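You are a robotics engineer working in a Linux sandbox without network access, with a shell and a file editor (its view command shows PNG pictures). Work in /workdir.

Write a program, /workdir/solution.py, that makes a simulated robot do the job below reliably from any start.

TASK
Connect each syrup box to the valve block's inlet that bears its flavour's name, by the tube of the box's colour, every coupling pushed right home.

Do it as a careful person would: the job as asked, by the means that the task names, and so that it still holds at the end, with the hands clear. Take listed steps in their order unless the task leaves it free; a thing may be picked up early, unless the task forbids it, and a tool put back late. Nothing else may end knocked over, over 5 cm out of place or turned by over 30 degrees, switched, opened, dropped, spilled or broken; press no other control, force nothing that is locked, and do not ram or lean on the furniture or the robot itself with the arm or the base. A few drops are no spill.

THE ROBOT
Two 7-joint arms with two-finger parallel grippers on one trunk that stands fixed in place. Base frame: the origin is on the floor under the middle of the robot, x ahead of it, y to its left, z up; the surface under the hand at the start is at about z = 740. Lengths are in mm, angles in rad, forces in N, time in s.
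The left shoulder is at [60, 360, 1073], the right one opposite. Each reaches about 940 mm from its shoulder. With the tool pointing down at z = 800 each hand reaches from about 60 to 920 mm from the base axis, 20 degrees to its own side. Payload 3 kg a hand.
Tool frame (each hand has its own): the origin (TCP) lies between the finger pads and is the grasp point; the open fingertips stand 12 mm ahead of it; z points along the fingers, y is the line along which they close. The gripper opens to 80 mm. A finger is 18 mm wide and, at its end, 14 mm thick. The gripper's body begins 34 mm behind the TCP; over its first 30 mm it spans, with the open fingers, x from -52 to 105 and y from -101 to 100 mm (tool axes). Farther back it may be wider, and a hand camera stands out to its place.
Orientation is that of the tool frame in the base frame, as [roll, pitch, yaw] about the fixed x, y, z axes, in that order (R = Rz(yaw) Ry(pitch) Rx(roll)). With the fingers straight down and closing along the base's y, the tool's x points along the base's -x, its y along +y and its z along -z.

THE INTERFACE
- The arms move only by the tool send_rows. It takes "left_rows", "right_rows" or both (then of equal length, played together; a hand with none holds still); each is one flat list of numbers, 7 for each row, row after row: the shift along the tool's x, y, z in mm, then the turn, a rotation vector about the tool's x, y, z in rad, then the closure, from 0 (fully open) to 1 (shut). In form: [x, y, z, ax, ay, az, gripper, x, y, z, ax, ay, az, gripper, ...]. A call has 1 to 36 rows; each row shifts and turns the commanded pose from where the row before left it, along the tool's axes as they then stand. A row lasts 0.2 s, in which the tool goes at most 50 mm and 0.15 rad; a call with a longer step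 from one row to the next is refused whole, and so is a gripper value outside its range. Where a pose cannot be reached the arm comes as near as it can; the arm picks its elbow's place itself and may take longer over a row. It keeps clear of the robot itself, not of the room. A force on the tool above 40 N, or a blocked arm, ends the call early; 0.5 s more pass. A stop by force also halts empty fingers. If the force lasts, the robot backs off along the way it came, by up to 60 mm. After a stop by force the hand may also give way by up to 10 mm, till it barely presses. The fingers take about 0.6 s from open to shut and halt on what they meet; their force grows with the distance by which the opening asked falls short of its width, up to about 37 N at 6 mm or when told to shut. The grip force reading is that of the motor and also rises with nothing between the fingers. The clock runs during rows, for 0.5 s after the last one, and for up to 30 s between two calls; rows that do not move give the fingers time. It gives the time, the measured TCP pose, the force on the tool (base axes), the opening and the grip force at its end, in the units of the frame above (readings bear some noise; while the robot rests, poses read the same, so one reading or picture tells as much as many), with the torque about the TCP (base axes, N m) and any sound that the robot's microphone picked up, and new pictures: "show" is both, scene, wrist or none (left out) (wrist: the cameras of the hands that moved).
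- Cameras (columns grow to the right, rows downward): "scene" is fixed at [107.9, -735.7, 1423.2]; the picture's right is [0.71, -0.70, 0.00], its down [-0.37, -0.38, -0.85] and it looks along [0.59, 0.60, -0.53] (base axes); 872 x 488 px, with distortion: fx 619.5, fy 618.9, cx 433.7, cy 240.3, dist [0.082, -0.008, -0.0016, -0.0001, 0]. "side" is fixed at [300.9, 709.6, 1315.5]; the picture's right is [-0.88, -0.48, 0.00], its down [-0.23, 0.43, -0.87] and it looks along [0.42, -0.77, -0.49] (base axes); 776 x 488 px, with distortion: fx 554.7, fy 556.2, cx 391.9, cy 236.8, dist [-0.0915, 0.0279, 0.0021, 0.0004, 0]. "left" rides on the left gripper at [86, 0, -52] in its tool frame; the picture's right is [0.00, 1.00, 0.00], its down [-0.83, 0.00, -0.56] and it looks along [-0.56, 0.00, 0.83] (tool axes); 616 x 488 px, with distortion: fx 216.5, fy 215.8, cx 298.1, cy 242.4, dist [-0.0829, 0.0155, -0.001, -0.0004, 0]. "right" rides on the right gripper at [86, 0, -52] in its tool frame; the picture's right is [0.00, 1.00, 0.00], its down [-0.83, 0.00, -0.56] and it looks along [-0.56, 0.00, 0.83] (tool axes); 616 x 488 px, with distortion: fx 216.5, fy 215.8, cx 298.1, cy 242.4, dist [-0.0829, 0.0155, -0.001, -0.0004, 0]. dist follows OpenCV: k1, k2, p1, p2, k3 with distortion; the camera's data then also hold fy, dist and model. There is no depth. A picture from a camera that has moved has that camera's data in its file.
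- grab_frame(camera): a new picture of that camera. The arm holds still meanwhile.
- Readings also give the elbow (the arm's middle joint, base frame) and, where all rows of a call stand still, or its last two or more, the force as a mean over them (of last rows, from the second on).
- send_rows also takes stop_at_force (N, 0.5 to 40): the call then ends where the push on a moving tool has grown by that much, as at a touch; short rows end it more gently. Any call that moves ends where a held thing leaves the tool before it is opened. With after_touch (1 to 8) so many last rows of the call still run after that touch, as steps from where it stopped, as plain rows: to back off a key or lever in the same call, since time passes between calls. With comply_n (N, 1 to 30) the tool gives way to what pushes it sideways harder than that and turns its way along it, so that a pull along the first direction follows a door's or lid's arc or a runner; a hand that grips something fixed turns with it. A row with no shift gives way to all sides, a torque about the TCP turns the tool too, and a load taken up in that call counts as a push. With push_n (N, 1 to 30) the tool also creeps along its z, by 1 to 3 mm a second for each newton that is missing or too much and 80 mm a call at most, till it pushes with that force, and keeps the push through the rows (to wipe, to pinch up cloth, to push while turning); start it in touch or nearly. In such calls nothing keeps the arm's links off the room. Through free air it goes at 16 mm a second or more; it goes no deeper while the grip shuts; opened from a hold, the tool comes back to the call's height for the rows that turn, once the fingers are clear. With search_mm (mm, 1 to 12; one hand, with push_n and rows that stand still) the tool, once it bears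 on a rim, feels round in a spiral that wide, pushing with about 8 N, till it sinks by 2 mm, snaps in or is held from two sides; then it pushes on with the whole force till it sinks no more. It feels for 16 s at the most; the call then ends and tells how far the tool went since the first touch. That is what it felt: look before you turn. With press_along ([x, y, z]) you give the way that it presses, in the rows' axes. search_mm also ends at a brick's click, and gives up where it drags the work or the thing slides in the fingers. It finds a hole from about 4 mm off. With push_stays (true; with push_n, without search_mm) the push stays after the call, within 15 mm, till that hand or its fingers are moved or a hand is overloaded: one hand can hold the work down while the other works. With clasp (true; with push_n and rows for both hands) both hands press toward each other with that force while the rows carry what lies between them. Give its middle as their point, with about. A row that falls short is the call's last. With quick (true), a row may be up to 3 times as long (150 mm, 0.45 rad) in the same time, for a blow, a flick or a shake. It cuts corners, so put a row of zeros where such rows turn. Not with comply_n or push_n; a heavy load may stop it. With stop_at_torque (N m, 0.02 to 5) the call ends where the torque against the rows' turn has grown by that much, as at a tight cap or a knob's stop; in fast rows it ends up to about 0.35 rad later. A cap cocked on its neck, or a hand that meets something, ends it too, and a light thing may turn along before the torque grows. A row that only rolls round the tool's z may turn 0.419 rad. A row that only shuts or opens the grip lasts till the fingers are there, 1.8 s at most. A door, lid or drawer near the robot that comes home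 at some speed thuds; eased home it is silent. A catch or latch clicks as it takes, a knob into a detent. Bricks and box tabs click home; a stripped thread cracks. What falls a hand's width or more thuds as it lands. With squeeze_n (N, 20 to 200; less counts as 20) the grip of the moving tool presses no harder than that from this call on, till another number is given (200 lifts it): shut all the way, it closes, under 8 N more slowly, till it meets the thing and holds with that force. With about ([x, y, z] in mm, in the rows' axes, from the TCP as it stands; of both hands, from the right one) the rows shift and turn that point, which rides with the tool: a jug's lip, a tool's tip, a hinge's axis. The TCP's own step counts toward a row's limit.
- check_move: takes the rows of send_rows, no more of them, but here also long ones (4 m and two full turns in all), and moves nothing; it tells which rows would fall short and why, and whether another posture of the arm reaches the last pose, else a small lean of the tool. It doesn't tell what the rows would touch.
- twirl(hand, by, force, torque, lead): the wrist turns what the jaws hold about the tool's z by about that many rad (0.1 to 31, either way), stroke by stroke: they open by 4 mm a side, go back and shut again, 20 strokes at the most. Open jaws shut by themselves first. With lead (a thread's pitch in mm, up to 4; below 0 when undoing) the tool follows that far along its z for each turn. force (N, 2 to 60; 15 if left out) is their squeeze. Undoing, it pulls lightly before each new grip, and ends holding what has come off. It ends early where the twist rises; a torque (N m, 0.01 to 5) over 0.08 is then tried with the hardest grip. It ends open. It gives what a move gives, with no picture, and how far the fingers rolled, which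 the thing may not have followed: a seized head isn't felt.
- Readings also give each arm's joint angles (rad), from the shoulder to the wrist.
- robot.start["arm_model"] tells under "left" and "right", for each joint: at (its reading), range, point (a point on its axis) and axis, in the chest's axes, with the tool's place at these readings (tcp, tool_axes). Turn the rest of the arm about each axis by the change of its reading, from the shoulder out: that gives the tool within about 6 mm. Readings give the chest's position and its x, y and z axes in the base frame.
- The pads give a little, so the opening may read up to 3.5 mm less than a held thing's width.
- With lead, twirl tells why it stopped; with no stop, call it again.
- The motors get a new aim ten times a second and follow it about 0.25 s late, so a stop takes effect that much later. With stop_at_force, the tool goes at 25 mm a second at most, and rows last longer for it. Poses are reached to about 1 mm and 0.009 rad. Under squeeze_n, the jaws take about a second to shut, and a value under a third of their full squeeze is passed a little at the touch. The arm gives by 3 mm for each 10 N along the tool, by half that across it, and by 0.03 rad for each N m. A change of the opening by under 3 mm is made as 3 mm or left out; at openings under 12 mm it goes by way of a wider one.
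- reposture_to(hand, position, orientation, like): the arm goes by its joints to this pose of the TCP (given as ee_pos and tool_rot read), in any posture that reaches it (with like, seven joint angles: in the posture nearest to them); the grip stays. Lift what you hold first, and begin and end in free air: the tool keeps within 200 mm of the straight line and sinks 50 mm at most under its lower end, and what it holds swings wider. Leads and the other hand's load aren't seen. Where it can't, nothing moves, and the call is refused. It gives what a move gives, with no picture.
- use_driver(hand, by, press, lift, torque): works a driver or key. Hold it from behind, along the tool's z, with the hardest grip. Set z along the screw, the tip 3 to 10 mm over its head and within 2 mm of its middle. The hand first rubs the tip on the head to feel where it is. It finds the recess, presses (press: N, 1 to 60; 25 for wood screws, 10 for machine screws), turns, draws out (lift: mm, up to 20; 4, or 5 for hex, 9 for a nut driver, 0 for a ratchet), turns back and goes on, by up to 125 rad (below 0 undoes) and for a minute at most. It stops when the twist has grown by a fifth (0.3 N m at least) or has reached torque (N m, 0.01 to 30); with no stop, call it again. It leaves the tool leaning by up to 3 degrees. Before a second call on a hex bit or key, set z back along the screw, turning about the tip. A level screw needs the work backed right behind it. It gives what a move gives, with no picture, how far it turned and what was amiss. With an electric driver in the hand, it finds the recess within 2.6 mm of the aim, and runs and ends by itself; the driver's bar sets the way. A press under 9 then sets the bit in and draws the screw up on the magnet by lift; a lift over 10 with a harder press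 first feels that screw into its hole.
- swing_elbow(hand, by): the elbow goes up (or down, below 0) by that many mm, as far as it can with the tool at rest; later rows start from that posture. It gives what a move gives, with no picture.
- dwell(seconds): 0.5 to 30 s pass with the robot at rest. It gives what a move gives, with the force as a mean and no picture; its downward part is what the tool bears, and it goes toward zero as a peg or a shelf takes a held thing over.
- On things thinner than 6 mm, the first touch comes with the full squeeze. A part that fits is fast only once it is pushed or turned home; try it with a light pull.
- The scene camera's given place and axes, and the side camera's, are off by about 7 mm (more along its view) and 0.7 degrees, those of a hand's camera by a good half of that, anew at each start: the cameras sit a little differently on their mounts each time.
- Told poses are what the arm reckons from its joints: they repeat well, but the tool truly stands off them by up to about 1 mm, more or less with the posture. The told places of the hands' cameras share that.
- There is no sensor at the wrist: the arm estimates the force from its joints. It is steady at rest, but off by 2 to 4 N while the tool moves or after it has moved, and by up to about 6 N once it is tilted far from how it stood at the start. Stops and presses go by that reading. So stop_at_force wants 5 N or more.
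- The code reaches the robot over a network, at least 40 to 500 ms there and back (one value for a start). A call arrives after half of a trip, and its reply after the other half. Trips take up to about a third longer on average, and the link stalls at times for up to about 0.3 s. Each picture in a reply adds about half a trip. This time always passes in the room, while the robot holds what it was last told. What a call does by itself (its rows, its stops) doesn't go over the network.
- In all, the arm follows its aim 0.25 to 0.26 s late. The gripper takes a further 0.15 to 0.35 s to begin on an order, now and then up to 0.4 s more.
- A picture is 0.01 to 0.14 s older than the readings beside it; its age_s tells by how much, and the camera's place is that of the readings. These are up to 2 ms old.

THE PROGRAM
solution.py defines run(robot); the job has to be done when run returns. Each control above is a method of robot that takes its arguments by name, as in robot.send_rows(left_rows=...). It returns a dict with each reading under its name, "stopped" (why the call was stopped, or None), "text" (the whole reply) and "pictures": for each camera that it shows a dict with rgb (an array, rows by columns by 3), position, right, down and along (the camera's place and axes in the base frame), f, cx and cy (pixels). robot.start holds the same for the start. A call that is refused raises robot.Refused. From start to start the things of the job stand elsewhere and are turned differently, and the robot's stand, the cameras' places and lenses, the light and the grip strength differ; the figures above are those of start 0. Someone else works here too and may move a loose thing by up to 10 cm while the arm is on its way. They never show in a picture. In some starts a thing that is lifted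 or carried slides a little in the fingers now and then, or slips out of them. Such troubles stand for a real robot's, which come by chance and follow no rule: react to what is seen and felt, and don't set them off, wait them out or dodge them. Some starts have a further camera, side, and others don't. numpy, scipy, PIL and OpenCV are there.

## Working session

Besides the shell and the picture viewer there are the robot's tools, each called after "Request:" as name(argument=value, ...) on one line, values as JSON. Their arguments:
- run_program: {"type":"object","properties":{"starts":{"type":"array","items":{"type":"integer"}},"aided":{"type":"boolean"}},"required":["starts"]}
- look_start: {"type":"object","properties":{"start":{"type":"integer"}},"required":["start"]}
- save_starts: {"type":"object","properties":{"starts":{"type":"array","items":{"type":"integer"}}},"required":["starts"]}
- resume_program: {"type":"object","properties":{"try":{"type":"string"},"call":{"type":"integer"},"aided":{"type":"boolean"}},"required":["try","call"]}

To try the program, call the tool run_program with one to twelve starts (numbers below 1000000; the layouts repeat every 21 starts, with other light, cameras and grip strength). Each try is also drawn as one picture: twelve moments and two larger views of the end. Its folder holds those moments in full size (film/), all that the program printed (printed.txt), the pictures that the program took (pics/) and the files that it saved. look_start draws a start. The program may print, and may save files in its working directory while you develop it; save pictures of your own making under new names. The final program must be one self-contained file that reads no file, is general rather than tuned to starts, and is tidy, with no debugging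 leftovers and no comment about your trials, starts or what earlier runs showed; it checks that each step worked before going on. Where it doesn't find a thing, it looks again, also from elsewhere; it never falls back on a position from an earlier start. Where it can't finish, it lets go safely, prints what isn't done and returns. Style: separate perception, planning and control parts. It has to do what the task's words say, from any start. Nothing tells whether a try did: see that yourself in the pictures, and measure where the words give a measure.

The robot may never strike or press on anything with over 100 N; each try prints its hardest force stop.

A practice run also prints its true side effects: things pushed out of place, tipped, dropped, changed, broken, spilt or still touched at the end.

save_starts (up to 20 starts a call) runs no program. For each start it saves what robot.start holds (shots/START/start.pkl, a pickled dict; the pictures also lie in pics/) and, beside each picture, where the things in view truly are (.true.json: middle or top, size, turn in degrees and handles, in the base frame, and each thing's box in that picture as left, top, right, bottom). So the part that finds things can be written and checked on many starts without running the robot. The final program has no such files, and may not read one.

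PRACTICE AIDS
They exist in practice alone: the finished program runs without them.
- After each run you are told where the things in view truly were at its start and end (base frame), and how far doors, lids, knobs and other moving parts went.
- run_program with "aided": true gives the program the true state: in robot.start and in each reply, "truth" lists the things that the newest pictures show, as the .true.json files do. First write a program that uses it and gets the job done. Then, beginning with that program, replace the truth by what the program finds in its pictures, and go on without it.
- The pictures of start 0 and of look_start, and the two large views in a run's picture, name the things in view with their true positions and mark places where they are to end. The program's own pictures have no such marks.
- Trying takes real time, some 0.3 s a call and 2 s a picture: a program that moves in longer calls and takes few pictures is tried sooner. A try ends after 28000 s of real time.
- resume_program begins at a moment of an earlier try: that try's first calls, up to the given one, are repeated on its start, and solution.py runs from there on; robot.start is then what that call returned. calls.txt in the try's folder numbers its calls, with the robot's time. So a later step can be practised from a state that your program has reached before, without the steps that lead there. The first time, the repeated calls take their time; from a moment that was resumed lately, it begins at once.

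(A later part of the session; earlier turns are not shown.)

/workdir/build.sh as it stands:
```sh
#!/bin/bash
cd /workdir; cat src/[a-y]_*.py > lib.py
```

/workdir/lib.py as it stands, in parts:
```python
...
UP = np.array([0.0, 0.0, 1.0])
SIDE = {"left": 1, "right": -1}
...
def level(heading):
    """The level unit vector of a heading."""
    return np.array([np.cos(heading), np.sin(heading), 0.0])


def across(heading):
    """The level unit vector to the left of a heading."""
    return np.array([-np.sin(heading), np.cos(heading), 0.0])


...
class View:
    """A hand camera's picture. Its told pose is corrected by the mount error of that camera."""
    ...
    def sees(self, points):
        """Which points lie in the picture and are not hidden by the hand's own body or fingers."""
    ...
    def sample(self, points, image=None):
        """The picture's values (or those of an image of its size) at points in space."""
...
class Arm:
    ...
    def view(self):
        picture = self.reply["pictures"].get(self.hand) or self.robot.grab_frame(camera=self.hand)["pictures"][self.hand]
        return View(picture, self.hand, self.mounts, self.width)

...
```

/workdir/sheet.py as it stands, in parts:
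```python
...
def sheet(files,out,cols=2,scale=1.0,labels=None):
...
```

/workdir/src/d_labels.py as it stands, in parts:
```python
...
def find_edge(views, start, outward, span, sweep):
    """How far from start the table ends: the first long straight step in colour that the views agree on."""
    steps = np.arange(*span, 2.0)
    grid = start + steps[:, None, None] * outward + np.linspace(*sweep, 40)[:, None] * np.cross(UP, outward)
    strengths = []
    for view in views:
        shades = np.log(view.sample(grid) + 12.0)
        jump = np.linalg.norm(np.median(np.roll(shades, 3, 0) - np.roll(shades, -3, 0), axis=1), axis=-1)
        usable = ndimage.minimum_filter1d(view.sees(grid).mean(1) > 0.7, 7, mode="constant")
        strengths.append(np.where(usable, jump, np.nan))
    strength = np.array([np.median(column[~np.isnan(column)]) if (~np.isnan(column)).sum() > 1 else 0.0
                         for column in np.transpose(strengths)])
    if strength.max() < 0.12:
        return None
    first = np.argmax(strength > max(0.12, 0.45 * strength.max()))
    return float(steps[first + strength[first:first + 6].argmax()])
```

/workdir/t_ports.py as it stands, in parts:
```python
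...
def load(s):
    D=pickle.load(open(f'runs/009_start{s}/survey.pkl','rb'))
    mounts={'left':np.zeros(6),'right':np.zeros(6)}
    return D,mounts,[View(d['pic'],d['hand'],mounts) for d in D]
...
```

```bash
cd /workdir; cat src/j_hands.py src/k_job.py
```

```text
# ---------------------------------------------------------------------------------------------
# Control: handling couplings
# ---------------------------------------------------------------------------------------------

class Fitter(Crew):
    def grip(self, arm, sight, grasp_of):
        """Takes the coupling by the grasp that grasp_of makes of it, after a last look from just above."""
        arm.closure = 1 - GRIP_OPENING / 80
        view = self.look(arm, shifted(grasp_of(sight.coupling), 65 * UP))
        coupling = fit_coupling(sight.views + [view], sight.coupling)
        alone = coupling and fit_coupling([view, view], coupling)
        if not alone or alone.misfit > 0.25 or np.linalg.norm(coupling.centre - sight.coupling.centre) > 5:
            raise Mishap("the coupling is no longer where it was")
        coupling = rested(self.scene, coupling)
        pose = grasp_of(coupling)
        arm.travel([shifted(pose, 22 * UP)], 20.0, rest=1)
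        arm.settle(shifted(pose, 22 * UP), 0.8)
        arm.move([pose], 4.0, stop_at_force=9.0)
        if arm.pose[0][2] > pose[0][2] + 2.5:
            raise Mishap("the hand came down on something")
        arm.set_opening(0.0)
        if not 12.5 < arm.width < 17.3:
            raise Mishap(f"the fingers closed to {arm.width:.0f} mm, not on the coupling alone")
        position, axes = arm.pose
        arm.holding = (axes.T @ (coupling.at(BODY / 2 + NOSE) - position)) * [1, 0, 1]

    def let_go(self, arm):
        arm.holding = None
        arm.set_opening(GRIP_OPENING)
        arm.travel([shifted(arm.pose, 25 * UP)], 8.0)

    def put_down(self, arm, pose):
        arm.travel([shifted(arm.pose, 40 * UP)], 12.0)
        arm.travel([shifted(pose, 40 * UP)], 22.0)
        arm.move([shifted(pose, 0.5 * UP)], 5.0, stop_at_force=8.0)
        self.let_go(arm)

    def rake(self, arm, corner, tilt, stroke):
        """Hooks a tube with the shut fingers and draws it away from the row."""
        arm.closure = 1.0
        pose = rake_pose(corner, tilt)
        arm.travel(self.way_to(arm, shifted(pose, [-3, 0, 24])), rest=1)
        arm.settle(shifted(pose, 20 * UP), 0.8)
        arm.move([pose], 4.0, stop_at_force=8.0)
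        corner = corner + (arm.pose[0] - pose[0])
        low = np.array([*corner[:2], self.scene.table_z + 2.2])
        way = [rake_pose(low - [back, 0, 0], min(tilt, rad(lean))) for back, lean in ((6, 33), (20, 24), (max(stroke, 24), 14))]
        arm.move(way, 9.0, 0.05)
        arm.travel([shifted(arm.pose, [5, 0, 0]), shifted(arm.pose, [5, 0, 30])], 10.0)

    def free(self, arm, sight, side, allowed):
        """One step toward a coupling that can be grasped to plug. Gives where it is then expected."""
        coupling = sight.coupling
        place = next(free_places(self.scene, sight, side, allowed), None)
        for flipped, shallow in top_grasps(self.scene, sight) if place else ():
            grasp = top_grasp(coupling, flipped, shallow)
            if arm.reaches(self.way_to(arm, grasp) + [top_grasp(place, flipped, shallow)]):
                print(f"  moving it to {place.centre[:2].round()}")
                self.grip(arm, sight, lambda found: top_grasp(found, flipped, shallow))
                self.put_down(arm, top_grasp(place, flipped, shallow))
                return place
        goal_x = min(self.scene.face_x - 118, coupling.centre[0] - 30)
        plan = plan_rake(self.scene, sight, goal_x)
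        if plan is None:
            raise Mishap("there is no way to get at the coupling")
        print(f"  raking its tube from {plan[0][:2].round()}")
        self.rake(arm, *plan)
        return Coupling(coupling.colour, np.array([goal_x, *coupling.centre[1:]]), coupling.heading)

    def fetch(self, arm, tube, end, side, allowed=lambda centre: True, take=True):
        """Brings a loose end to an allowed place where it can be grasped to plug, and takes it."""
        for _ in range(7):
            sight = self.inspect(arm, end)
            if sight is None:
                raise Mishap("the coupling is not where it was expected")
            tube.ends = [sight.coupling if other is end else other for other in tube.ends]
            end = sight.coupling
            print(f"  coupling at {end.centre.round(1)}, heading {np.degrees(end.heading):.0f}")
            if allowed(end.centre) and can_grasp_to_plug(self.scene, sight) and arm.reaches(self.way_to(arm, plug_grasp(end))):
                if take:
                    self.grip(arm, sight, plug_grasp)
                return
            moved = self.free(arm, sight, side, allowed)
            tube.ends = [moved if other is end else other for other in tube.ends]
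            end = moved
        raise Mishap("the coupling could not be freed")

    def lift_out(self, arm, side):
        """Draws the held tube out lengthwise from under all else, till it hangs free."""
        position, z = arm.pose[0], self.scene.table_z
        x, y = self.scene.face_x - 160, side * min(side * position[1] + 170, 680)
        outward = tool_axes(side * np.pi / 2, PLUG_TILT)
        arm.travel([shifted(arm.pose, 25 * UP)], 10.0)
        arm.travel([(np.array([x, y, z + 130]), outward), (np.array([x, y, z + 600]), outward)], 22.0)

    def lay_out(self, arm, side, port):
        """Sets the hanging end down on the given side of a port, and lays the tube toward the port."""
        z, x = self.scene.table_z, self.scene.face_x - 160
        inward = tool_axes(-side * np.pi / 2, PLUG_TILT)
        top = np.array([x, port.centre[1] + side * 330, z + 600])
        arm.travel([((arm.pose[0] + top) / 2, tool_axes(0.0, PLUG_TILT)), (top, inward)], 20.0, 0.08, rest=5)
        arm.travel([(top - 110 * UP, inward), (np.array([x, port.centre[1] + side * 70, z + 150]), inward)], 18.0)

    def locate(self, arm, port):
        """Measures a port again from either side of it, past the held tube."""
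        axes = tool_axes(port.heading, PLUG_TILT)
        nearer = np.sign((arm.pose[0] - port.centre) @ across(port.heading))
        views = []
        for offset in (55 * nearer, -55 * nearer):
            place = port.centre - 95 * port.way_in + offset * across(port.heading) + 80 * UP
            place[1] = arm.side * max(arm.side * place[1], -165)
            views.append(arm.look(self.way_to(arm, (place, axes), 130.0), 25.0))
        pairs = sightings(views, port)
        if len(pairs) < 2:
            raise Mishap("the port is not where it was")
        centre, miss = triangulate(pairs, port.centre)
        print(f"  port off by {(centre - port.centre).round(1)}, {miss:.2f} px")
        port.centre = centre

    def plug(self, arm, port):
        """Feels the held coupling into a port, pushes it till it snaps, and tries it with a light pull."""
        self.locate(arm, port)
        axes = tool_axes(port.heading, PLUG_TILT)

        def pose(depth):
            return port.centre + depth * port.way_in - axes @ arm.holding, axes

        def depth():
            return float((arm.pose[0] - pose(0)[0]) @ port.way_in)

        def nudge(shift, rest=2):
            arm.send([[*axes.T @ shift, 0, 0, 0, 1.0]] + arm.still(rest))
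            print(f"   d {depth():.1f} off {(arm.pose[0] - pose(depth())[0]).round(1)} F {(arm.force - free).round(1)} {'snap' in arm.reply['text']}")

        arm.look([shifted(pose(-40), 25 * UP), pose(-30)], 20.0)
        arm.travel([pose(-7)], 8.0, rest=1)
        arm.settle(pose(-7))
        free = arm.force
        arm.send(arm.still(3), push_n=8.0, search_mm=4.0, press_along=[float(v) for v in axes.T @ port.way_in])
        print('   search', [l for l in arm.reply['text'].split('\n') if not l.startswith(('left', 'right', 'time', 'chest'))])
        nudge(np.zeros(3))
        if depth() < 7.5:
            arm.travel([pose(-20)], 8.0)
            raise Mishap("the coupling did not find the hole")
        for push in (4.0, 4.0, 3.0, 3.0, 3.0):
            load = arm.force - free
            aside = load - (load @ port.way_in) * port.way_in
            nudge(push * port.way_in + 0.12 * aside)
            if "snap" in arm.reply["text"]:
                break
        nudge(-(3.0 - 0.35 * (arm.force - free) @ port.way_in) * port.way_in)
        if (arm.force - free) @ port.way_in < 2.5:
            arm.travel([pose(-20)], 8.0)
            raise Mishap("the coupling did not hold")
        nudge(2.5 * port.way_in, 0)
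        port.plugged = True
        self.let_go(arm)

# ---------------------------------------------------------------------------------------------
# The job
# ---------------------------------------------------------------------------------------------

class Job(Fitter):
    def outer_end(self, tube):
        return max(tube.ends, key=lambda end: tube.side * end.centre[1])

    def expect_tail(self, tube, port, side):
        centre = np.array([self.scene.face_x - 150, port.centre[1] + side * 420, self.scene.table_z + 8])
        tube.ends = [Coupling(tube.colour, centre, side * np.pi / 2)]

    def plug_first(self, tube, direct):
        arm = self.call_on(tube.side)
        self.fetch(arm, tube, self.outer_end(tube), tube.side)
        if direct:
            arm.travel([shifted(arm.pose, 30 * UP)], 10.0)
            self.plug(arm, tube.box)
            self.expect_tail(tube, tube.box, -tube.side)
        else:
            self.lift_out(arm, tube.side)
            self.lay_out(arm, tube.side, tube.inlet)
            self.plug(arm, tube.inlet)
            self.expect_tail(tube, tube.inlet, tube.side)

    def plug_second(self, tube):
        port = tube.open_ports[0]
        side = tube.side if port is tube.box else -tube.side
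        anchor = tube.inlet if port is tube.box else tube.box
        arm = self.call_on(side)
        self.fetch(arm, tube, tube.ends[0], side, lambda centre: np.linalg.norm(centre - anchor.centre) < 475)
        arm.travel([shifted(arm.pose, 30 * UP)], 10.0)
        self.plug(arm, port)
        tube.ends = []
```

```bash
cd /workdir; ls runs | tail -20; ls runs/013_start0 runs/013_start0/film runs/013_start0/pics | head -100; cat runs/013_start0/printed.txt; cat runs/013_start0/calls.txt | tail -60; cat tops.py sheet.py dbg.py
```

```text
003_start0
004_start0
005_start0
006_start0
007_start0
008_start0
009_start0
009_start12
009_start16
009_start18
009_start28
009_start45
009_start6
009_start62
010_start28
011_start0
012_start0
012_start16
012_start28
013_start0
runs/013_start0:
calls.txt
film
film.png
pics
printed.txt
solution.py

runs/013_start0/film:
00_0s.png
01_19s.png
02_32s.png
03_54s.png
04_82s.png
05_94s.png
06_118s.png
07_141s.png
08_168s.png
09_205s.png
10_229s.png
11_262s.png

runs/013_start0/pics:
033_right.json
033_right.png
035_left.json
035_left.png
037_left.json
037_left.png
038_left.json
038_left.png
046_left.json
046_left.png
047_left.json
047_left.png
048_left.json
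048_left.png
054_left.json
054_left.png
055_left.json
055_left.png
057_left.json
057_left.png
058_left.json
058_left.png
060_left.json
060_left.png
061_left.json
061_left.png
068_left.json
068_left.png
070_left.json
070_left.png
071_left.json
071_left.png
076_left.json
076_left.png
077_left.json
077_left.png
078_left.json
078_left.png
082_right.json
082_right.png
083_right.json
083_right.png
084_right.json
084_right.png
085_right.json
085_right.png
087_right.json
087_right.png
088_right.json
088_right.png
095_right.json
095_right.png
096_right.json
096_right.png
097_right.json
097_right.png
102_right.json
102_right.png
103_right.json
103_right.png
104_right.json
104_right.png
106_right.json
106_right.png
107_right.json
107_right.png
109_right.json
109_right.png
114_right.json
114_right.png
115_right.json
115_right.png
116_right.json
116_right.png
121_right.json
121_right.png
122_right.json
== 2 [749.9 164.4 748.7] 93.63932901167314 room 28.8215170545335
hover [739.1 163.1 782.3] F [ 0.2 -0.6 -0.1] w 38.2 0.0 None
down [739.3 163.8 762.3] [739.6 164.6 762.8] F [-0.8 -1.7  0.6] w 38.2 0.0 None
shut [739.6 164.5 762.9] F [-0.9 -1.2  0.4] w 27.7 37.2 None
up [739.3 163.8 811.7] F [-1.5 -1.5 -2.4] w 27.7 37.0 None
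   STOP 35 stopped in row 7 (left hand): the force on the tool passed its limit at 41 N (the readings are from after the stop); the commanded pose is now the measured one
over [697.5 236.7 812.5] F [-1.6 -0.5 -0.1] w 27.7 37.8 stopped in row 7 (left hand): the force on the tool passed its limit at 41 N (the readings are from after the stop); the commanded pose is now the measured one
laid [664.1 326.7 762.8] F [-0.4 -1.   0.6] w 27.7 37.0 None
now (array([675.2, 326.8, 748.7]), np.float64(89.65050669973901))
== 0 [718.2 278.6 748.7] 90.3865008021462 room 36.13904908524228
hover [715.1 278.8 786.7] F [ 1.4 -0.3 -2.2] w 40.0 0.1 None
down [715.3 278.6 766.5] [715.2 278.3 766. ] F [ 0.6 -0.6  0.7] w 40.0 0.0 None
shut [715.2 278.3 766. ] F [ 0.5 -0.5  0.6] w 27.7 36.7 None
up [714.4 278.7 816.8] F [-0.7  0.3 -0.5] w 27.7 36.2 None
over [666.8 418.8 814.8] F [ 0.7 -1.2 -1.6] w 27.7 37.1 None
laid [667.  420.9 766.9] F [-0.5 -0.7  1.6] w 27.7 37.1 None
now (array([669.9, 421.2, 748.7]), np.float64(90.21820243898743))
== 2 [ 739.1 -208.1  748.7] -81.15847577144572 room 43.77836568279372
hover [ 726.1 -209.   780.9] F [-0.6 -1.3 -0.5] w 38.2 0.1 None
down [ 726.3 -208.9  760.9] [ 726.7 -208.4  760.8] F [-0.5 -1.9  1.1] w 38.2 0.1 None
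shut [ 726.6 -208.5  760.8] F [-0.4 -1.7  0.5] w 27.7 37.0 None
up [ 726.6 -209.7  811. ] F [-1.3 -1.6 -0.7] w 27.7 37.2 None
over [ 656.5 -418.9  809.8] F [-0.3 -1.  -0.8] w 27.7 37.1 None
laid [ 657.  -420.5  761.8] F [-0.5 -0.5 -0.5] w 27.7 37.0 None
now (array([ 666.6, -418.9,  748.7]), np.float64(-90.41487540514677))
== 3 [ 719.  -450.5  748.7] -79.54118641275458 room 47.86301129920256
hover [ 719.1 -450.3  785.9] F [ 0.4  0.4 -1. ] w 36.7 0.1 None
down [ 719.  -450.5  765.7] [ 719.8 -450.6  768. ] F [-1.1  0.   0.7] w 36.7 0.0 stopped in row 8 (right hand): the force on the tool changed by as much as was asked; the commanded pose now lies on the row's line, as far along as the tool got
shut [ 719.7 -450.6  768.1] F [-0.9 -0.5 -0.1] w 0.0 28.5 None
up [ 719.2 -450.5  815.5] F [ 0.   1.  -0.8] w 0.0 28.5 None
over [ 620.  -449.6  816.7] F [-1.6  1.  -1.1] w 0.0 28.8 None
laid [ 620.3 -449.9  766.5] F [-1.   0.8  0. ] w 0.0 28.6 None
now (array([ 719. , -449.9,  748.7]), np.float64(-78.20443444457733))
35 93.8 s send_rows
36 99.5 s send_rows
37 100.7 s send_rows
38 102.3 s send_rows
39 104.6 s send_rows
40 106.6 s send_rows
41 108.7 s send_rows
42 118.4 s send_rows
43 120.6 s send_rows
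44 122.8 s send_rows
45 133.1 s send_rows
46 134.3 s send_rows
47 135.6 s send_rows
48 136.8 s send_rows
49 139.2 s send_rows
50 140.8 s send_rows
51 143.0 s send_rows
52 145.4 s send_rows
53 148.4 s send_rows
54 149.7 s send_rows
55 151.3 s send_rows
56 153.1 s send_rows
57 155.1 s send_rows
58 157.0 s send_rows
59 168.4 s send_rows
60 170.8 s send_rows
61 172.8 s send_rows
62 174.8 s send_rows
63 178.1 s send_rows
64 180.1 s send_rows
65 182.0 s send_rows
66 192.7 s send_rows
67 193.9 s send_rows
68 195.2 s send_rows
69 196.4 s send_rows
70 198.7 s send_rows
71 199.9 s send_rows
72 202.1 s send_rows
73 205.3 s send_rows
74 208.4 s send_rows
75 209.6 s send_rows
76 211.2 s send_rows
77 213.4 s send_rows
78 215.4 s send_rows
79 217.2 s send_rows
80 226.6 s send_rows
81 228.7 s send_rows
82 230.8 s send_rows
83 240.7 s send_rows
84 241.9 s send_rows
85 244.6 s send_rows
86 246.0 s send_rows
87 248.0 s send_rows
88 250.0 s send_rows
89 253.0 s send_rows
90 254.7 s send_rows
91 256.3 s send_rows
92 258.2 s send_rows
93 260.2 s send_rows
94 262.2 s send_rows
import sys,glob,os
from camu import *
from sheet import sheet
# tops.py RUN first last [every]
D=sys.argv[1]; a,b=int(sys.argv[2]),int(sys.argv[3]); ev=int(sys.argv[4]) if len(sys.argv)>4 else 3
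fs=sorted(f[:-4] for f in glob.glob(D+'/pics/*.png') if ('left' in f or 'right' in f) and a<=int(os.path.basename(f).split('_')[0])<=b)
fs=[f for f in fs if json.load(open(f+'.json'))['position'][2]>895][::ev]
ims=[];lab=[]
for f in fs:
    c=Cam.load(f)
    ims.append(c.rect([820,c.p[1]+230,745],[0,-1,0],[-1,0,0],460,310)[:,:,::-1].copy()); lab.append(os.path.basename(f)+' y%.0f'%c.p[1])
sheet(ims,'view/a.jpg',3,1,lab)
import cv2,sys,numpy as np
def sheet(files,out,cols=2,scale=1.0,labels=None):
    ims=[]
    for i,f in enumerate(files):
        im=cv2.imread(f) if isinstance(f,str) else f
        im=cv2.resize(im,None,fx=scale,fy=scale,interpolation=cv2.INTER_AREA if scale<1 else cv2.INTER_CUBIC)
        cv2.putText(im,(labels[i] if labels else (f if isinstance(f,str) else '')),(4,14),0,0.5,(0,255,255),1)
        ims.append(im)
    h=max(i.shape[0] for i in ims);w=max(i.shape[1] for i in ims)
    rows=(len(ims)+cols-1)//cols
    S=np.zeros((rows*h,cols*w,3),np.uint8)
    for k,im in enumerate(ims):
        S[k//cols*h:k//cols*h+im.shape[0],k%cols*w:k%cols*w+im.shape[1]]=im
    cv2.imwrite(out,S)
if __name__=='__main__':
    sheet(sys.argv[4:],sys.argv[1],int(sys.argv[2]),float(sys.argv[3]))
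from lib import *
from sheet import sheet
COL=np.array([[0,0,255],[0,255,255],[0,255,0],[255,100,0],[255,0,200]],np.float32)
def show(v): return np.clip(np.stack(v.tints,-1)@COL,0,255).astype(np.uint8)
def crops(vs,c,size=200):
    out=[]
    for v in vs:
        sc=v.focal[0]/v.distance(c.centre); r=max(48*sc,30); m=v.project(c.centre)
        u,w=np.meshgrid(np.linspace(m[0]-r,m[0]+r,size),np.linspace(m[1]-r,m[1]+r,size))
        d=outline_distance(v,c,np.c_[u.ravel(),w.ravel()]).reshape(size,size)
        for src in (v.rgb[:,:,::-1].astype(np.uint8),show(v)):
            im=cv2.remap(np.ascontiguousarray(src),u.astype(np.float32),w.astype(np.float32),cv2.INTER_CUBIC)
            im[np.abs(d)<r/size]=255; out.append(im)
    return out
```

View /workdir/start0/pics/000_scene.png

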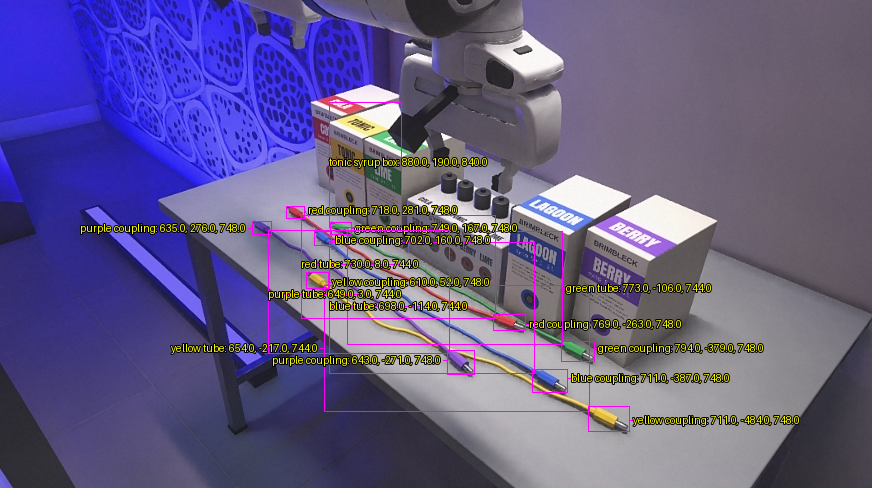

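```bash
cd /workdir; python -c "
from sheet import sheet
import cv2
fs=['runs/013_start0/film/'+f for f in ['03_54s.png','04_82s.png','05_94s.png','06_118s.png']]
print(cv2.imread(fs[0]).shape)
sheet(fs,'view/a.jpg',2,1.0)
"; ls runs/013_start0/pics | tail -5
```

```text
(400, 640, 3)
121_right.png
122_right.json
122_right.png
123_right.json
123_right.png
```

View /workdir/view/a.jpg

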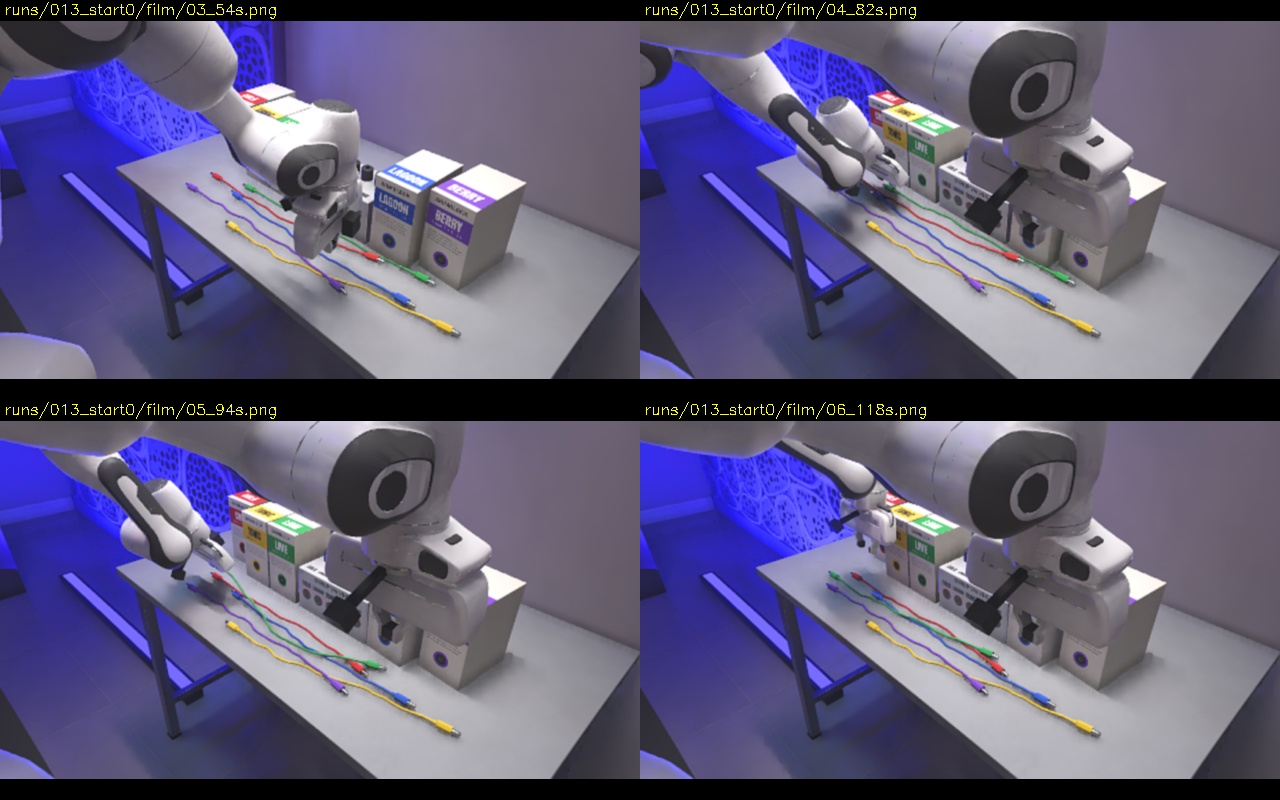

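```bash
cd /workdir; cat t_ports.py | head -50; cat camu.py; ls runs/012_start16/pics | head -50 | tr '\n' ' '; nproc
```

```text
from lib import *
import pickle,sys,time
np.set_printoptions(precision=1,suppress=True,linewidth=200)
def load(s):
    D=pickle.load(open(f'runs/009_start{s}/survey.pkl','rb'))
    mounts={'left':np.zeros(6),'right':np.zeros(6)}
    return D,mounts,[View(d['pic'],d['hand'],mounts) for d in D]
if __name__=='__main__':
  for s in map(int,sys.argv[1:]):
    D,mounts,V=load(s); t=time.time()
    ports=find_ports([V[i] for i in (1,2,3,4,8,9,10,11)],792); t1=time.time()
    n0=''.join('B' if p.on_box else 'i' for p in ports)
    for k in range(2):
        e=calibrate(V,ports,mounts)
        if k==0: ports=settle_ports(V,ports)
        boxes=[p for p in ports if p.on_box]; inlets=[p for p in ports if not p.on_box]
        for p in boxes: p.heading=face_heading(V,p)
        line_up(inlets)
    e=calibrate(V,ports,mounts)
    print('==',s,n0,''.join('B' if p.on_box else 'i' for p in ports),'err %.2f'%e,'t %.1f %.1f'%(t1-t,time.time()-t1),'z %.1f'%np.mean([p.centre[2] for p in ports]),[len(sightings(V,p)) for p in ports],np.degrees([p.heading for p in boxes+inlets[:1]]))
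    m,margin=match_names(V,boxes,inlets)
    c=np.mean([p.centre for p in inlets],0)-52*UP
    print('   ',[inlets.index(i) for i in m],'%.2f'%margin,c,find_edge(V,c,-level(0),(120,450),(-300,300)),find_edge(V,c,across(0),(400,900),(30,200)),find_edge(V,c,-across(0),(300,900),(-200,-30)))
    pickle.dump((mounts,ports),open(f'view/cal{s}.pkl','wb'))
import numpy as np, cv2, json
class Cam:
    def __init__(s,d,rgb=None):
        s.p=np.array(d['position'],float); M=np.column_stack([d['right'],d['down'],d['along']]).astype(float)
        u,_,v=np.linalg.svd(M); s.R=u@v
        s.K=np.array([[d['f'],0,d['cx']],[0,d.get('fy',d['f']),d['cy']],[0,0,1.]]); s.D=np.array(d.get('dist',[0]*5),float); s.rgb=d.get('rgb',rgb)
    @staticmethod
    def load(stem):
        return Cam(json.load(open(stem+'.json')),cv2.imread(stem+'.png')[:,:,::-1].copy())
    def project(s,P):
        P=np.asarray(P,float); q=(P-s.p)@s.R; x=q[...,0]/q[...,2]; y=q[...,1]/q[...,2]
        k1,k2,p1,p2,k3=s.D; r=x*x+y*y; g=1+r*(k1+r*(k2+r*k3))
        return np.stack([s.K[0,0]*(x*g+2*p1*x*y+p2*(r+2*x*x))+s.K[0,2],s.K[1,1]*(y*g+p1*(r+2*y*y)+2*p2*x*y)+s.K[1,2]],-1)
    def ray(s,uv):
        uv=np.asarray(uv,float).reshape(-1,1,2)
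        n=cv2.undistortPointsIter(uv,s.K,s.D,None,None,(3,50,1e-9)).reshape(-1,2)
        d=np.c_[n,np.ones(len(n))]@s.R.T
        return d/np.linalg.norm(d,axis=1)[:,None]
    def hit(s,uv,axis,val):
        d=s.ray(uv); return s.p+d*((val-s.p[axis])/d[:,axis])[:,None]
    def rect(s,o,a,b,na,nb):
        P=np.array(o)+np.arange(na)[None,:,None]*np.array(a)+np.arange(nb)[:,None,None]*np.array(b)
        uv=s.project(P).astype(np.float32)
        return cv2.remap(s.rgb,uv[...,0],uv[...,1],cv2.INTER_CUBIC)
def tri(obs):
    A=np.zeros((3,3));b=np.zeros(3)
    for c,uv in obs:
        d=c.ray(uv)[0];M=np.eye(3)-np.outer(d,d);A+=M;b+=M@c.p
    X=np.linalg.solve(A,b); return X,[np.round(c.project(X)-uv,1) for c,uv in obs]
000_left.json 000_left.png 000_right.json 000_right.png 000_scene.json 000_scene.png 000_side.json 000_side.png 002_right.json 002_right.png 003_right.json 003_right.png 006_left.json 006_left.png 008_left.json 008_left.png 009_left.json 009_left.png 011_left.json 011_left.png 012_left.json 012_left.png 013_left.json 013_left.png 015_left.json 015_left.png 016_left.json 016_left.png 018_left.json 018_left.png 019_left.json 019_left.png 022_right.json 022_right.png 023_right.json 023_right.png 025_right.json 025_right.png 026_right.json 026_right.png 027_right.json 027_right.png 029_right.json 029_right.png 030_right.json 030_right.png 032_right.json 032_right.png 035_left.json 035_left.png 2
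```

```bash
cd /workdir; cat > offl.py <<'EOF'
from lib import *
import json,glob,os,pickle
np.set_printoptions(precision=1,suppress=True,linewidth=200)
def views(D,mounts,a=1,b=10**9):
    out=[]
    for f in sorted(glob.glob(D+'/pics/*.png'),key=lambda f:int(os.path.basename(f).split('_')[0])):
        n,h=os.path.basename(f)[:-4].split('_')[:2]
        if h in SIDE and a<=int(n)<=b:
            d=json.load(open(f[:-4]+'.json')); d['rgb']=cv2.imread(f)[:,:,::-1]
            v=View(d,h,mounts); v.n=int(n); out.append(v)
    return out
EOF
cat > t_edge.py <<'EOF'
from offl import *
from sheet import sheet
st=pickle.load(open('runs/012_start16/state23.pkl','rb')); sc=st['scene']
V=views('runs/012_start16',st['mounts'],1,33)
foot=sc.middle-52*UP; print(foot)
ims=[];lab=[]
xs=np.arange(820,380,-2.);ys=np.arange(400,-400,-2.)+foot[1]
G=np.stack([*np.meshgrid(xs,ys,indexing='ij'),np.full((len(xs),len(ys)),sc.table_z)],-1)
for v in V:
    im=v.sample(G)*v.sees(G)[...,None]; im=im[:,:,::-1].astype(np.uint8).copy(); im[(820-540)//2,::4]=255
    ims.append(im);lab.append(str(v.n))
sheet(ims,'view/a.jpg',4,0.8,lab)
EOF
python t_edge.py
```

```text
[795.6 -49.7 740.6]
```

View /workdir/view/a.jpg

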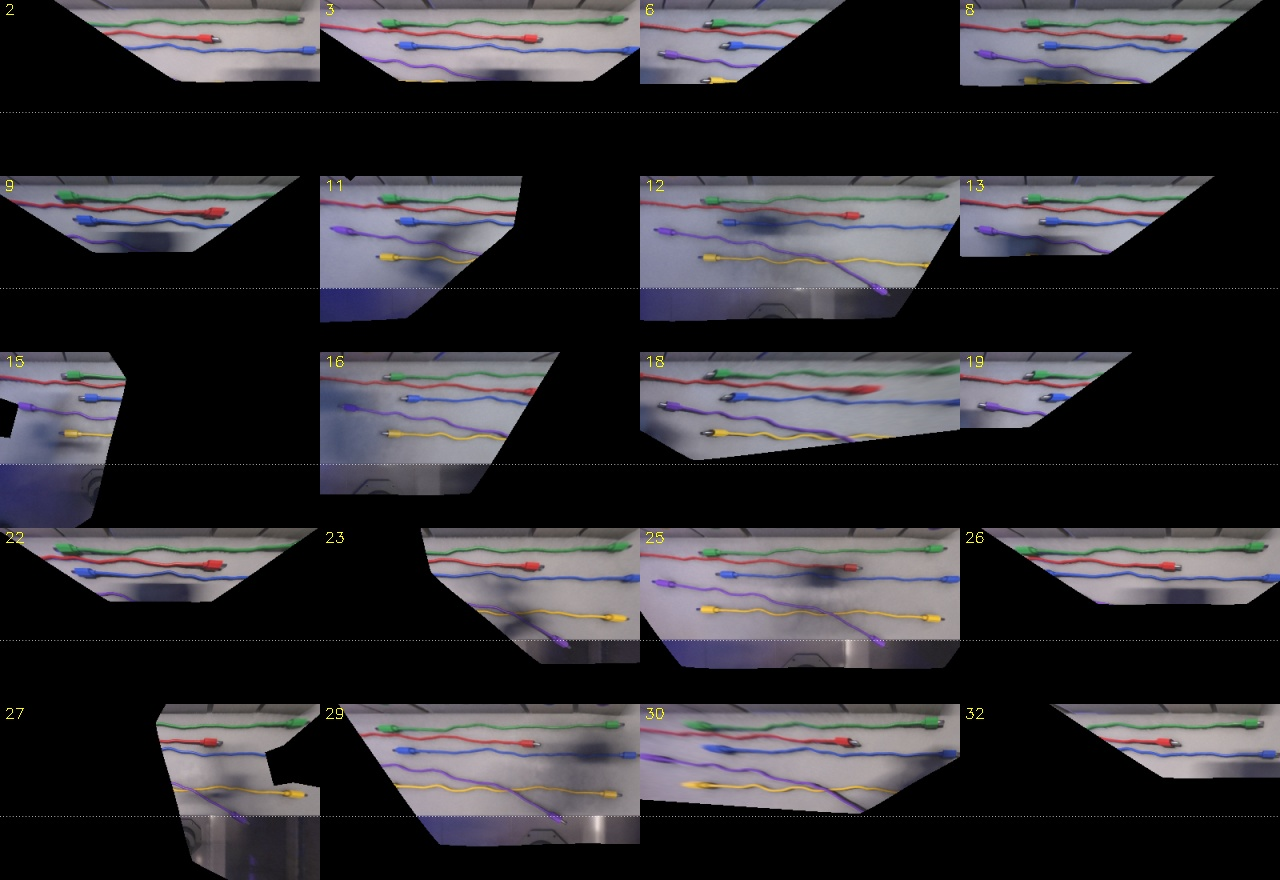

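```bash
cd /workdir; python - <<'EOF'
import re
p='src/d_labels.py'; s=open(p).read()
s=s.replace("shades = np.log(view.sample(grid) + 12.0)\n        jump","shades = ndimage.median_filter(np.log(view.sample(grid) + 12.0), (15, 1, 1))\n        jump")
open(p,'w').write(s)
EOF
./build.sh; cat > t_edge.py <<'EOF'
from offl import *
for s in (0,16,28):
    st=pickle.load(open(f'runs/012_start{s}/state23.pkl','rb')); sc=st['scene']
    V=views(f'runs/012_start{s}',st['mounts'],1,33); boxes=sc.boxes
    foot=sc.middle-52*UP
    print(foot,find_edge(V, foot, -level(0.0), (120, 450), (-300, 300)),
               find_edge(V, foot, across(0.0), (boxes[0].centre[1] - foot[1] + 60, 900), (30, 200)),
               find_edge(V, foot, -across(0.0), (foot[1] - boxes[-1].centre[1] + 60, 900), (-200, -30)))
    if s==16:
        sc.edges=(540.,)+sc.edges[1:]; pickle.dump(st,open(f'runs/012_start{s}/state23.pkl','wb'))
EOF
python t_edge.py; python - <<'EOF'
import json,glob
for s in range(20):
    T=json.load(open(glob.glob(f'/workdir/shots/{s}/pics/*scene.true.json')[0]))
    T=T if isinstance(T,list) else T.get('things',T)
    b=[t for t in T if 'block' in t['name']][0]; by=(b.get('centre') or b.get('middle'))[1]
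    row=[]
    for c in ('green','red','blue','purple','yellow'):
        e=sorted([(t.get('centre') or t.get('middle')) for t in T if t['name'].startswith(c) and 'coupling' in t['name']],key=lambda p:-p[1])
        row.append(c[0]+' '+' '.join('%d,%d'%(p[0],p[1]-by) for p in e))
    print(s,int(by),' | '.join(row))
EOF
```

```text
[794.7 -98.7 740.7] 256.0 635.5122065525707 558.8221847312445
[795.6 -49.7 740.6] 250.0 637.9659158688753 558.1661311395226
[795.1 -50.1 740.3] 250.0 636.5783365336952 557.875127079856Traceback (most recent call last):
  File "<stdin>", line 5, in <module>
IndexError: list index out of range
```

```bash
cd /workdir; ls shots/0 shots/0/pics; head -c 600 $(ls shots/0/*/*true.json shots/0/*true.json 2>/dev/null | head -1)
```

```text
shots/0:
pics
start.pkl

shots/0/pics:
000_left.json
000_left.png
000_left.true.json
000_right.json
000_right.png
000_right.true.json
000_scene.json
000_scene.png
000_scene.true.json
000_side.json
000_side.png
000_side.true.json
{"time_s": 0.0, "things": [{"name": "red tube", "centre": [730.0, 8.0, 744.0], "corners": [[719.0, 256.0, 748.0], [719.0, 256.0, 748.0], [762.0, -239.0, 748.0], [762.0, -239.0, 748.0]], "top_z": 748.0, "box": [126, 175, 342, 200]}, {"name": "red coupling", "centre": [718.0, 281.0, 748.0], "size": [16.0, 16.0, 54.0], "yaw": 100.0, "tilt": 90, "foot_top_z": [740.0, 756.0], "box": [341, 175, 367, 183]}, {"name": "red coupling", "centre": [769.0, -263.0, 748.0], "size": [16.0, 16.0, 54.0], "yaw": 71.0, "tilt": 90, "foot_top_z": [740.0, 756.0], "box": [107, 196, 127, 206]}, {"name": "yellow tube", 
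```

```bash
cd /workdir; python - <<'EOF'
import json,glob
for s in range(20):
    T=[]
    for f in glob.glob(f'/workdir/shots/{s}/pics/*.true.json'): T+=json.load(open(f))['things']
    b=[t for t in T if 'block' in t['name']][0]; by=b['centre'][1]
    row=[]
    for c in ('green','red','blue','purple','yellow'):
        e=sorted({(t['centre'][0],t['centre'][1]) for t in T if t['name'].startswith(c) and 'coupling' in t['name']},key=lambda p:-p[1])
        row.append(c[0]+' '+' '.join('%d,%d'%(p[0],p[1]-by) for p in e))
    print(s,int(by),' | '.join(row))
EOF
```

```text
Traceback (most recent call last):
  File "<stdin>", line 5, in <module>
IndexError: list index out of range
```

```bash
cd /workdir; python - <<'EOF'
import json,glob
for s in range(20):
    T=[]
    for f in glob.glob(f'/workdir/shots/{s}/pics/*.true.json'): T+=json.load(open(f))['things']
    if s==0: print({t['name'] for t in T})
    b=[t for t in T if 'lime' in t['name'] and 'box' in t['name']][0]; by=b['centre'][1]-180
    row=[]
    for c in ('green','red','blue','purple','yellow'):
        e=sorted({(t['centre'][0],t['centre'][1]) for t in T if t['name'].startswith(c) and 'coupling' in t['name']},key=lambda p:-p[1])
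        row.append(c[0]+' '+' '.join('%d,%d'%(p[0],p[1]-by) for p in e))
    print(s,int(by),' | '.join(row))
EOF
```

```text
{'yellow coupling', 'green coupling', 'purple coupling', 'tonic syrup box', 'yellow tube', 'green tube', 'purple tube', 'blue tube', 'red tube', 'red coupling', 'blue coupling'}Traceback (most recent call last):
  File "<stdin>", line 6, in <module>
IndexError: list index out of range
```

```bash
cd /workdir; python - <<'EOF'
import json,glob
for s in range(20):
    T=[]
    for f in glob.glob(f'/workdir/shots/{s}/pics/*.true.json'): T+=json.load(open(f))['things']
    b=[t for t in T if 'tonic' in t['name'] and 'box' in t['name']][0]; by=b['centre'][1]-290
    row=[]
    for c in ('green','red','blue','purple','yellow'):
        e=sorted({(t['centre'][0],t['centre'][1]) for t in T if t['name'].startswith(c) and 'coupling' in t['name']},key=lambda p:-p[1])
        row.append(c[0]+' '+' '.join('%d,%d'%(p[0],p[1]-by) for p in e))
    print(s,int(by),' | '.join(row))
EOF
```

```text
0 -100 g 749,267 794,-279 | r 718,381 769,-163 | b 702,260 711,-287 | p 635,376 643,-171 | y 610,152 711,-384Traceback (most recent call last):
  File "<stdin>", line 5, in <module>
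IndexError: list index out of range
```

```bash
cd /workdir; python - <<'EOF'
import json,glob
for s in range(20):
    T=[]
    for f in glob.glob(f'/workdir/shots/{s}/pics/*.true.json'): T+=json.load(open(f))['things']
    row=[]
    for c in ('green','red','blue','purple','yellow'):
        e=sorted({(t['centre'][0],t['centre'][1]) for t in T if t['name'].startswith(c) and 'coupling' in t['name']},key=lambda p:-p[1])
        row.append(c[0]+' '+' '.join('%d,%d'%(p[0],p[1]) for p in e))
    print(s,' | '.join(row),{(t['name'][:5],t['centre'][1]) for t in T if 'coupling' not in t['name'] and 'tube' not in t['name']})
EOF
```

```text
0 g 749,167 794,-379 | r 718,281 769,-263 | b 702,160 711,-387 | p 635,276 643,-271 | y 610,52 711,-484 {('tonic', 190.0)}
1 g 760,220 762,-328 | r 746,340 720,-207 | b 705,218 707,-331 | p 656,285 670,-263 | y 573,182 661,-359 {('lime ', 130.0)}
2 g 762,169 753,-379 | r 727,284 720,-264 | b 704,153 678,-394 | p 686,296 670,-251 | y 636,262 612,-286 {('tonic', 190.0)}
3 g 772,179 764,-369 | r 749,370 783,-173 | b 726,180 720,-367 | p 702,322 672,-225 | y 623,253 585,-294 {('lagoo', -230.0)}
4 g 771,263 762,-285 | r 734,400 751,-147 | b 692,236 723,-311 | p 680,348 575,-190 | y 591,316 662,-222 {('lagoo', -130.0)}
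5 g 754,201 741,-347 | r 704,294 731,-252 | b 699,203 671,-342 | p 744,378 557,-130 | y 620,181 599,-367 {('tonic', 240.0)}
6 g 776,292 743,-255 | r 755,415 732,-133 | b 701,206 656,-340 | p 680,397 520,-121 | y 624,308 649,-222 {('lagoo', -180.0)}
7 g 765,185 747,-363 | r 739,337 724,-211 | b 696,226 701,-322 | p 658,339 564,-197 | y 570,160 643,-383 set()
8 g 770,214 744,-333 | r 768,308 718,-238 | b 694,205 711,-342 | p 641,357 666,-191 | y 622,237 620,-311 set()
9 g 760,166 739,-382 | r 717,304 724,-244 | b 700,198 705,-350 | p 660,318 602,-224 | y 607,124 657,-417 {('tonic', 240.0)}
10 g 768,182 748,-366 | r 723,332 722,-216 | b 637,257 711,-285 | p 677,313 663,-233 | y 571,253 633,-292 {('tonic', 240.0)}
11 g 743,230 750,-318 | r 730,351 721,-197 | b 693,213 693,-336 | p 644,319 620,-229 | y 627,202 580,-344 {('lagoo', -230.0)}
12 g 777,169 750,-377 | r 722,359 765,-180 | b 755,263 715,-283 | p 698,284 630,-258 | y 586,171 654,-372 {('lagoo', -230.0)}
13 g 768,197 736,-350 | r 735,301 722,-247 | b 706,185 704,-363 | p 608,240 617,-308 | y 640,162 666,-385 {('tonic', 190.0)}
14 g 760,125 725,-422 | r 752,306 718,-241 | b 769,221 699,-318 | p 710,329 665,-217 | y 601,174 600,-374 {('tonic', 240.0)}
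15 g 760,229 742,-318 | r 723,411 719,-137 | b 668,242 702,-304 | p 707,330 671,-217 | y 643,229 598,-317 {('lagoo', -180.0)}
16 g 755,168 764,-380 | r 753,371 718,-176 | b 701,127 690,-421 | p 680,280 537,-243 | y 616,173 595,-374 {('berry', -352.0)}
17 g 765,127 744,-420 | r 741,316 731,-232 | b 689,185 664,-362 | p 659,279 686,-268 | y 646,107 597,-439 {('lagoo', -280.0)}
18 g 772,44 760,-504 | r 750,199 783,-344 | b 693,106 722,-441 | p 595,111 616,-436 | y 646,41 674,-506 {('tonic', 140.0)}
19 g 752,189 749,-359 | r 716,271 723,-277 | b 691,149 684,-400 | p 679,314 654,-234 | y 635,283 636,-265 set()
```

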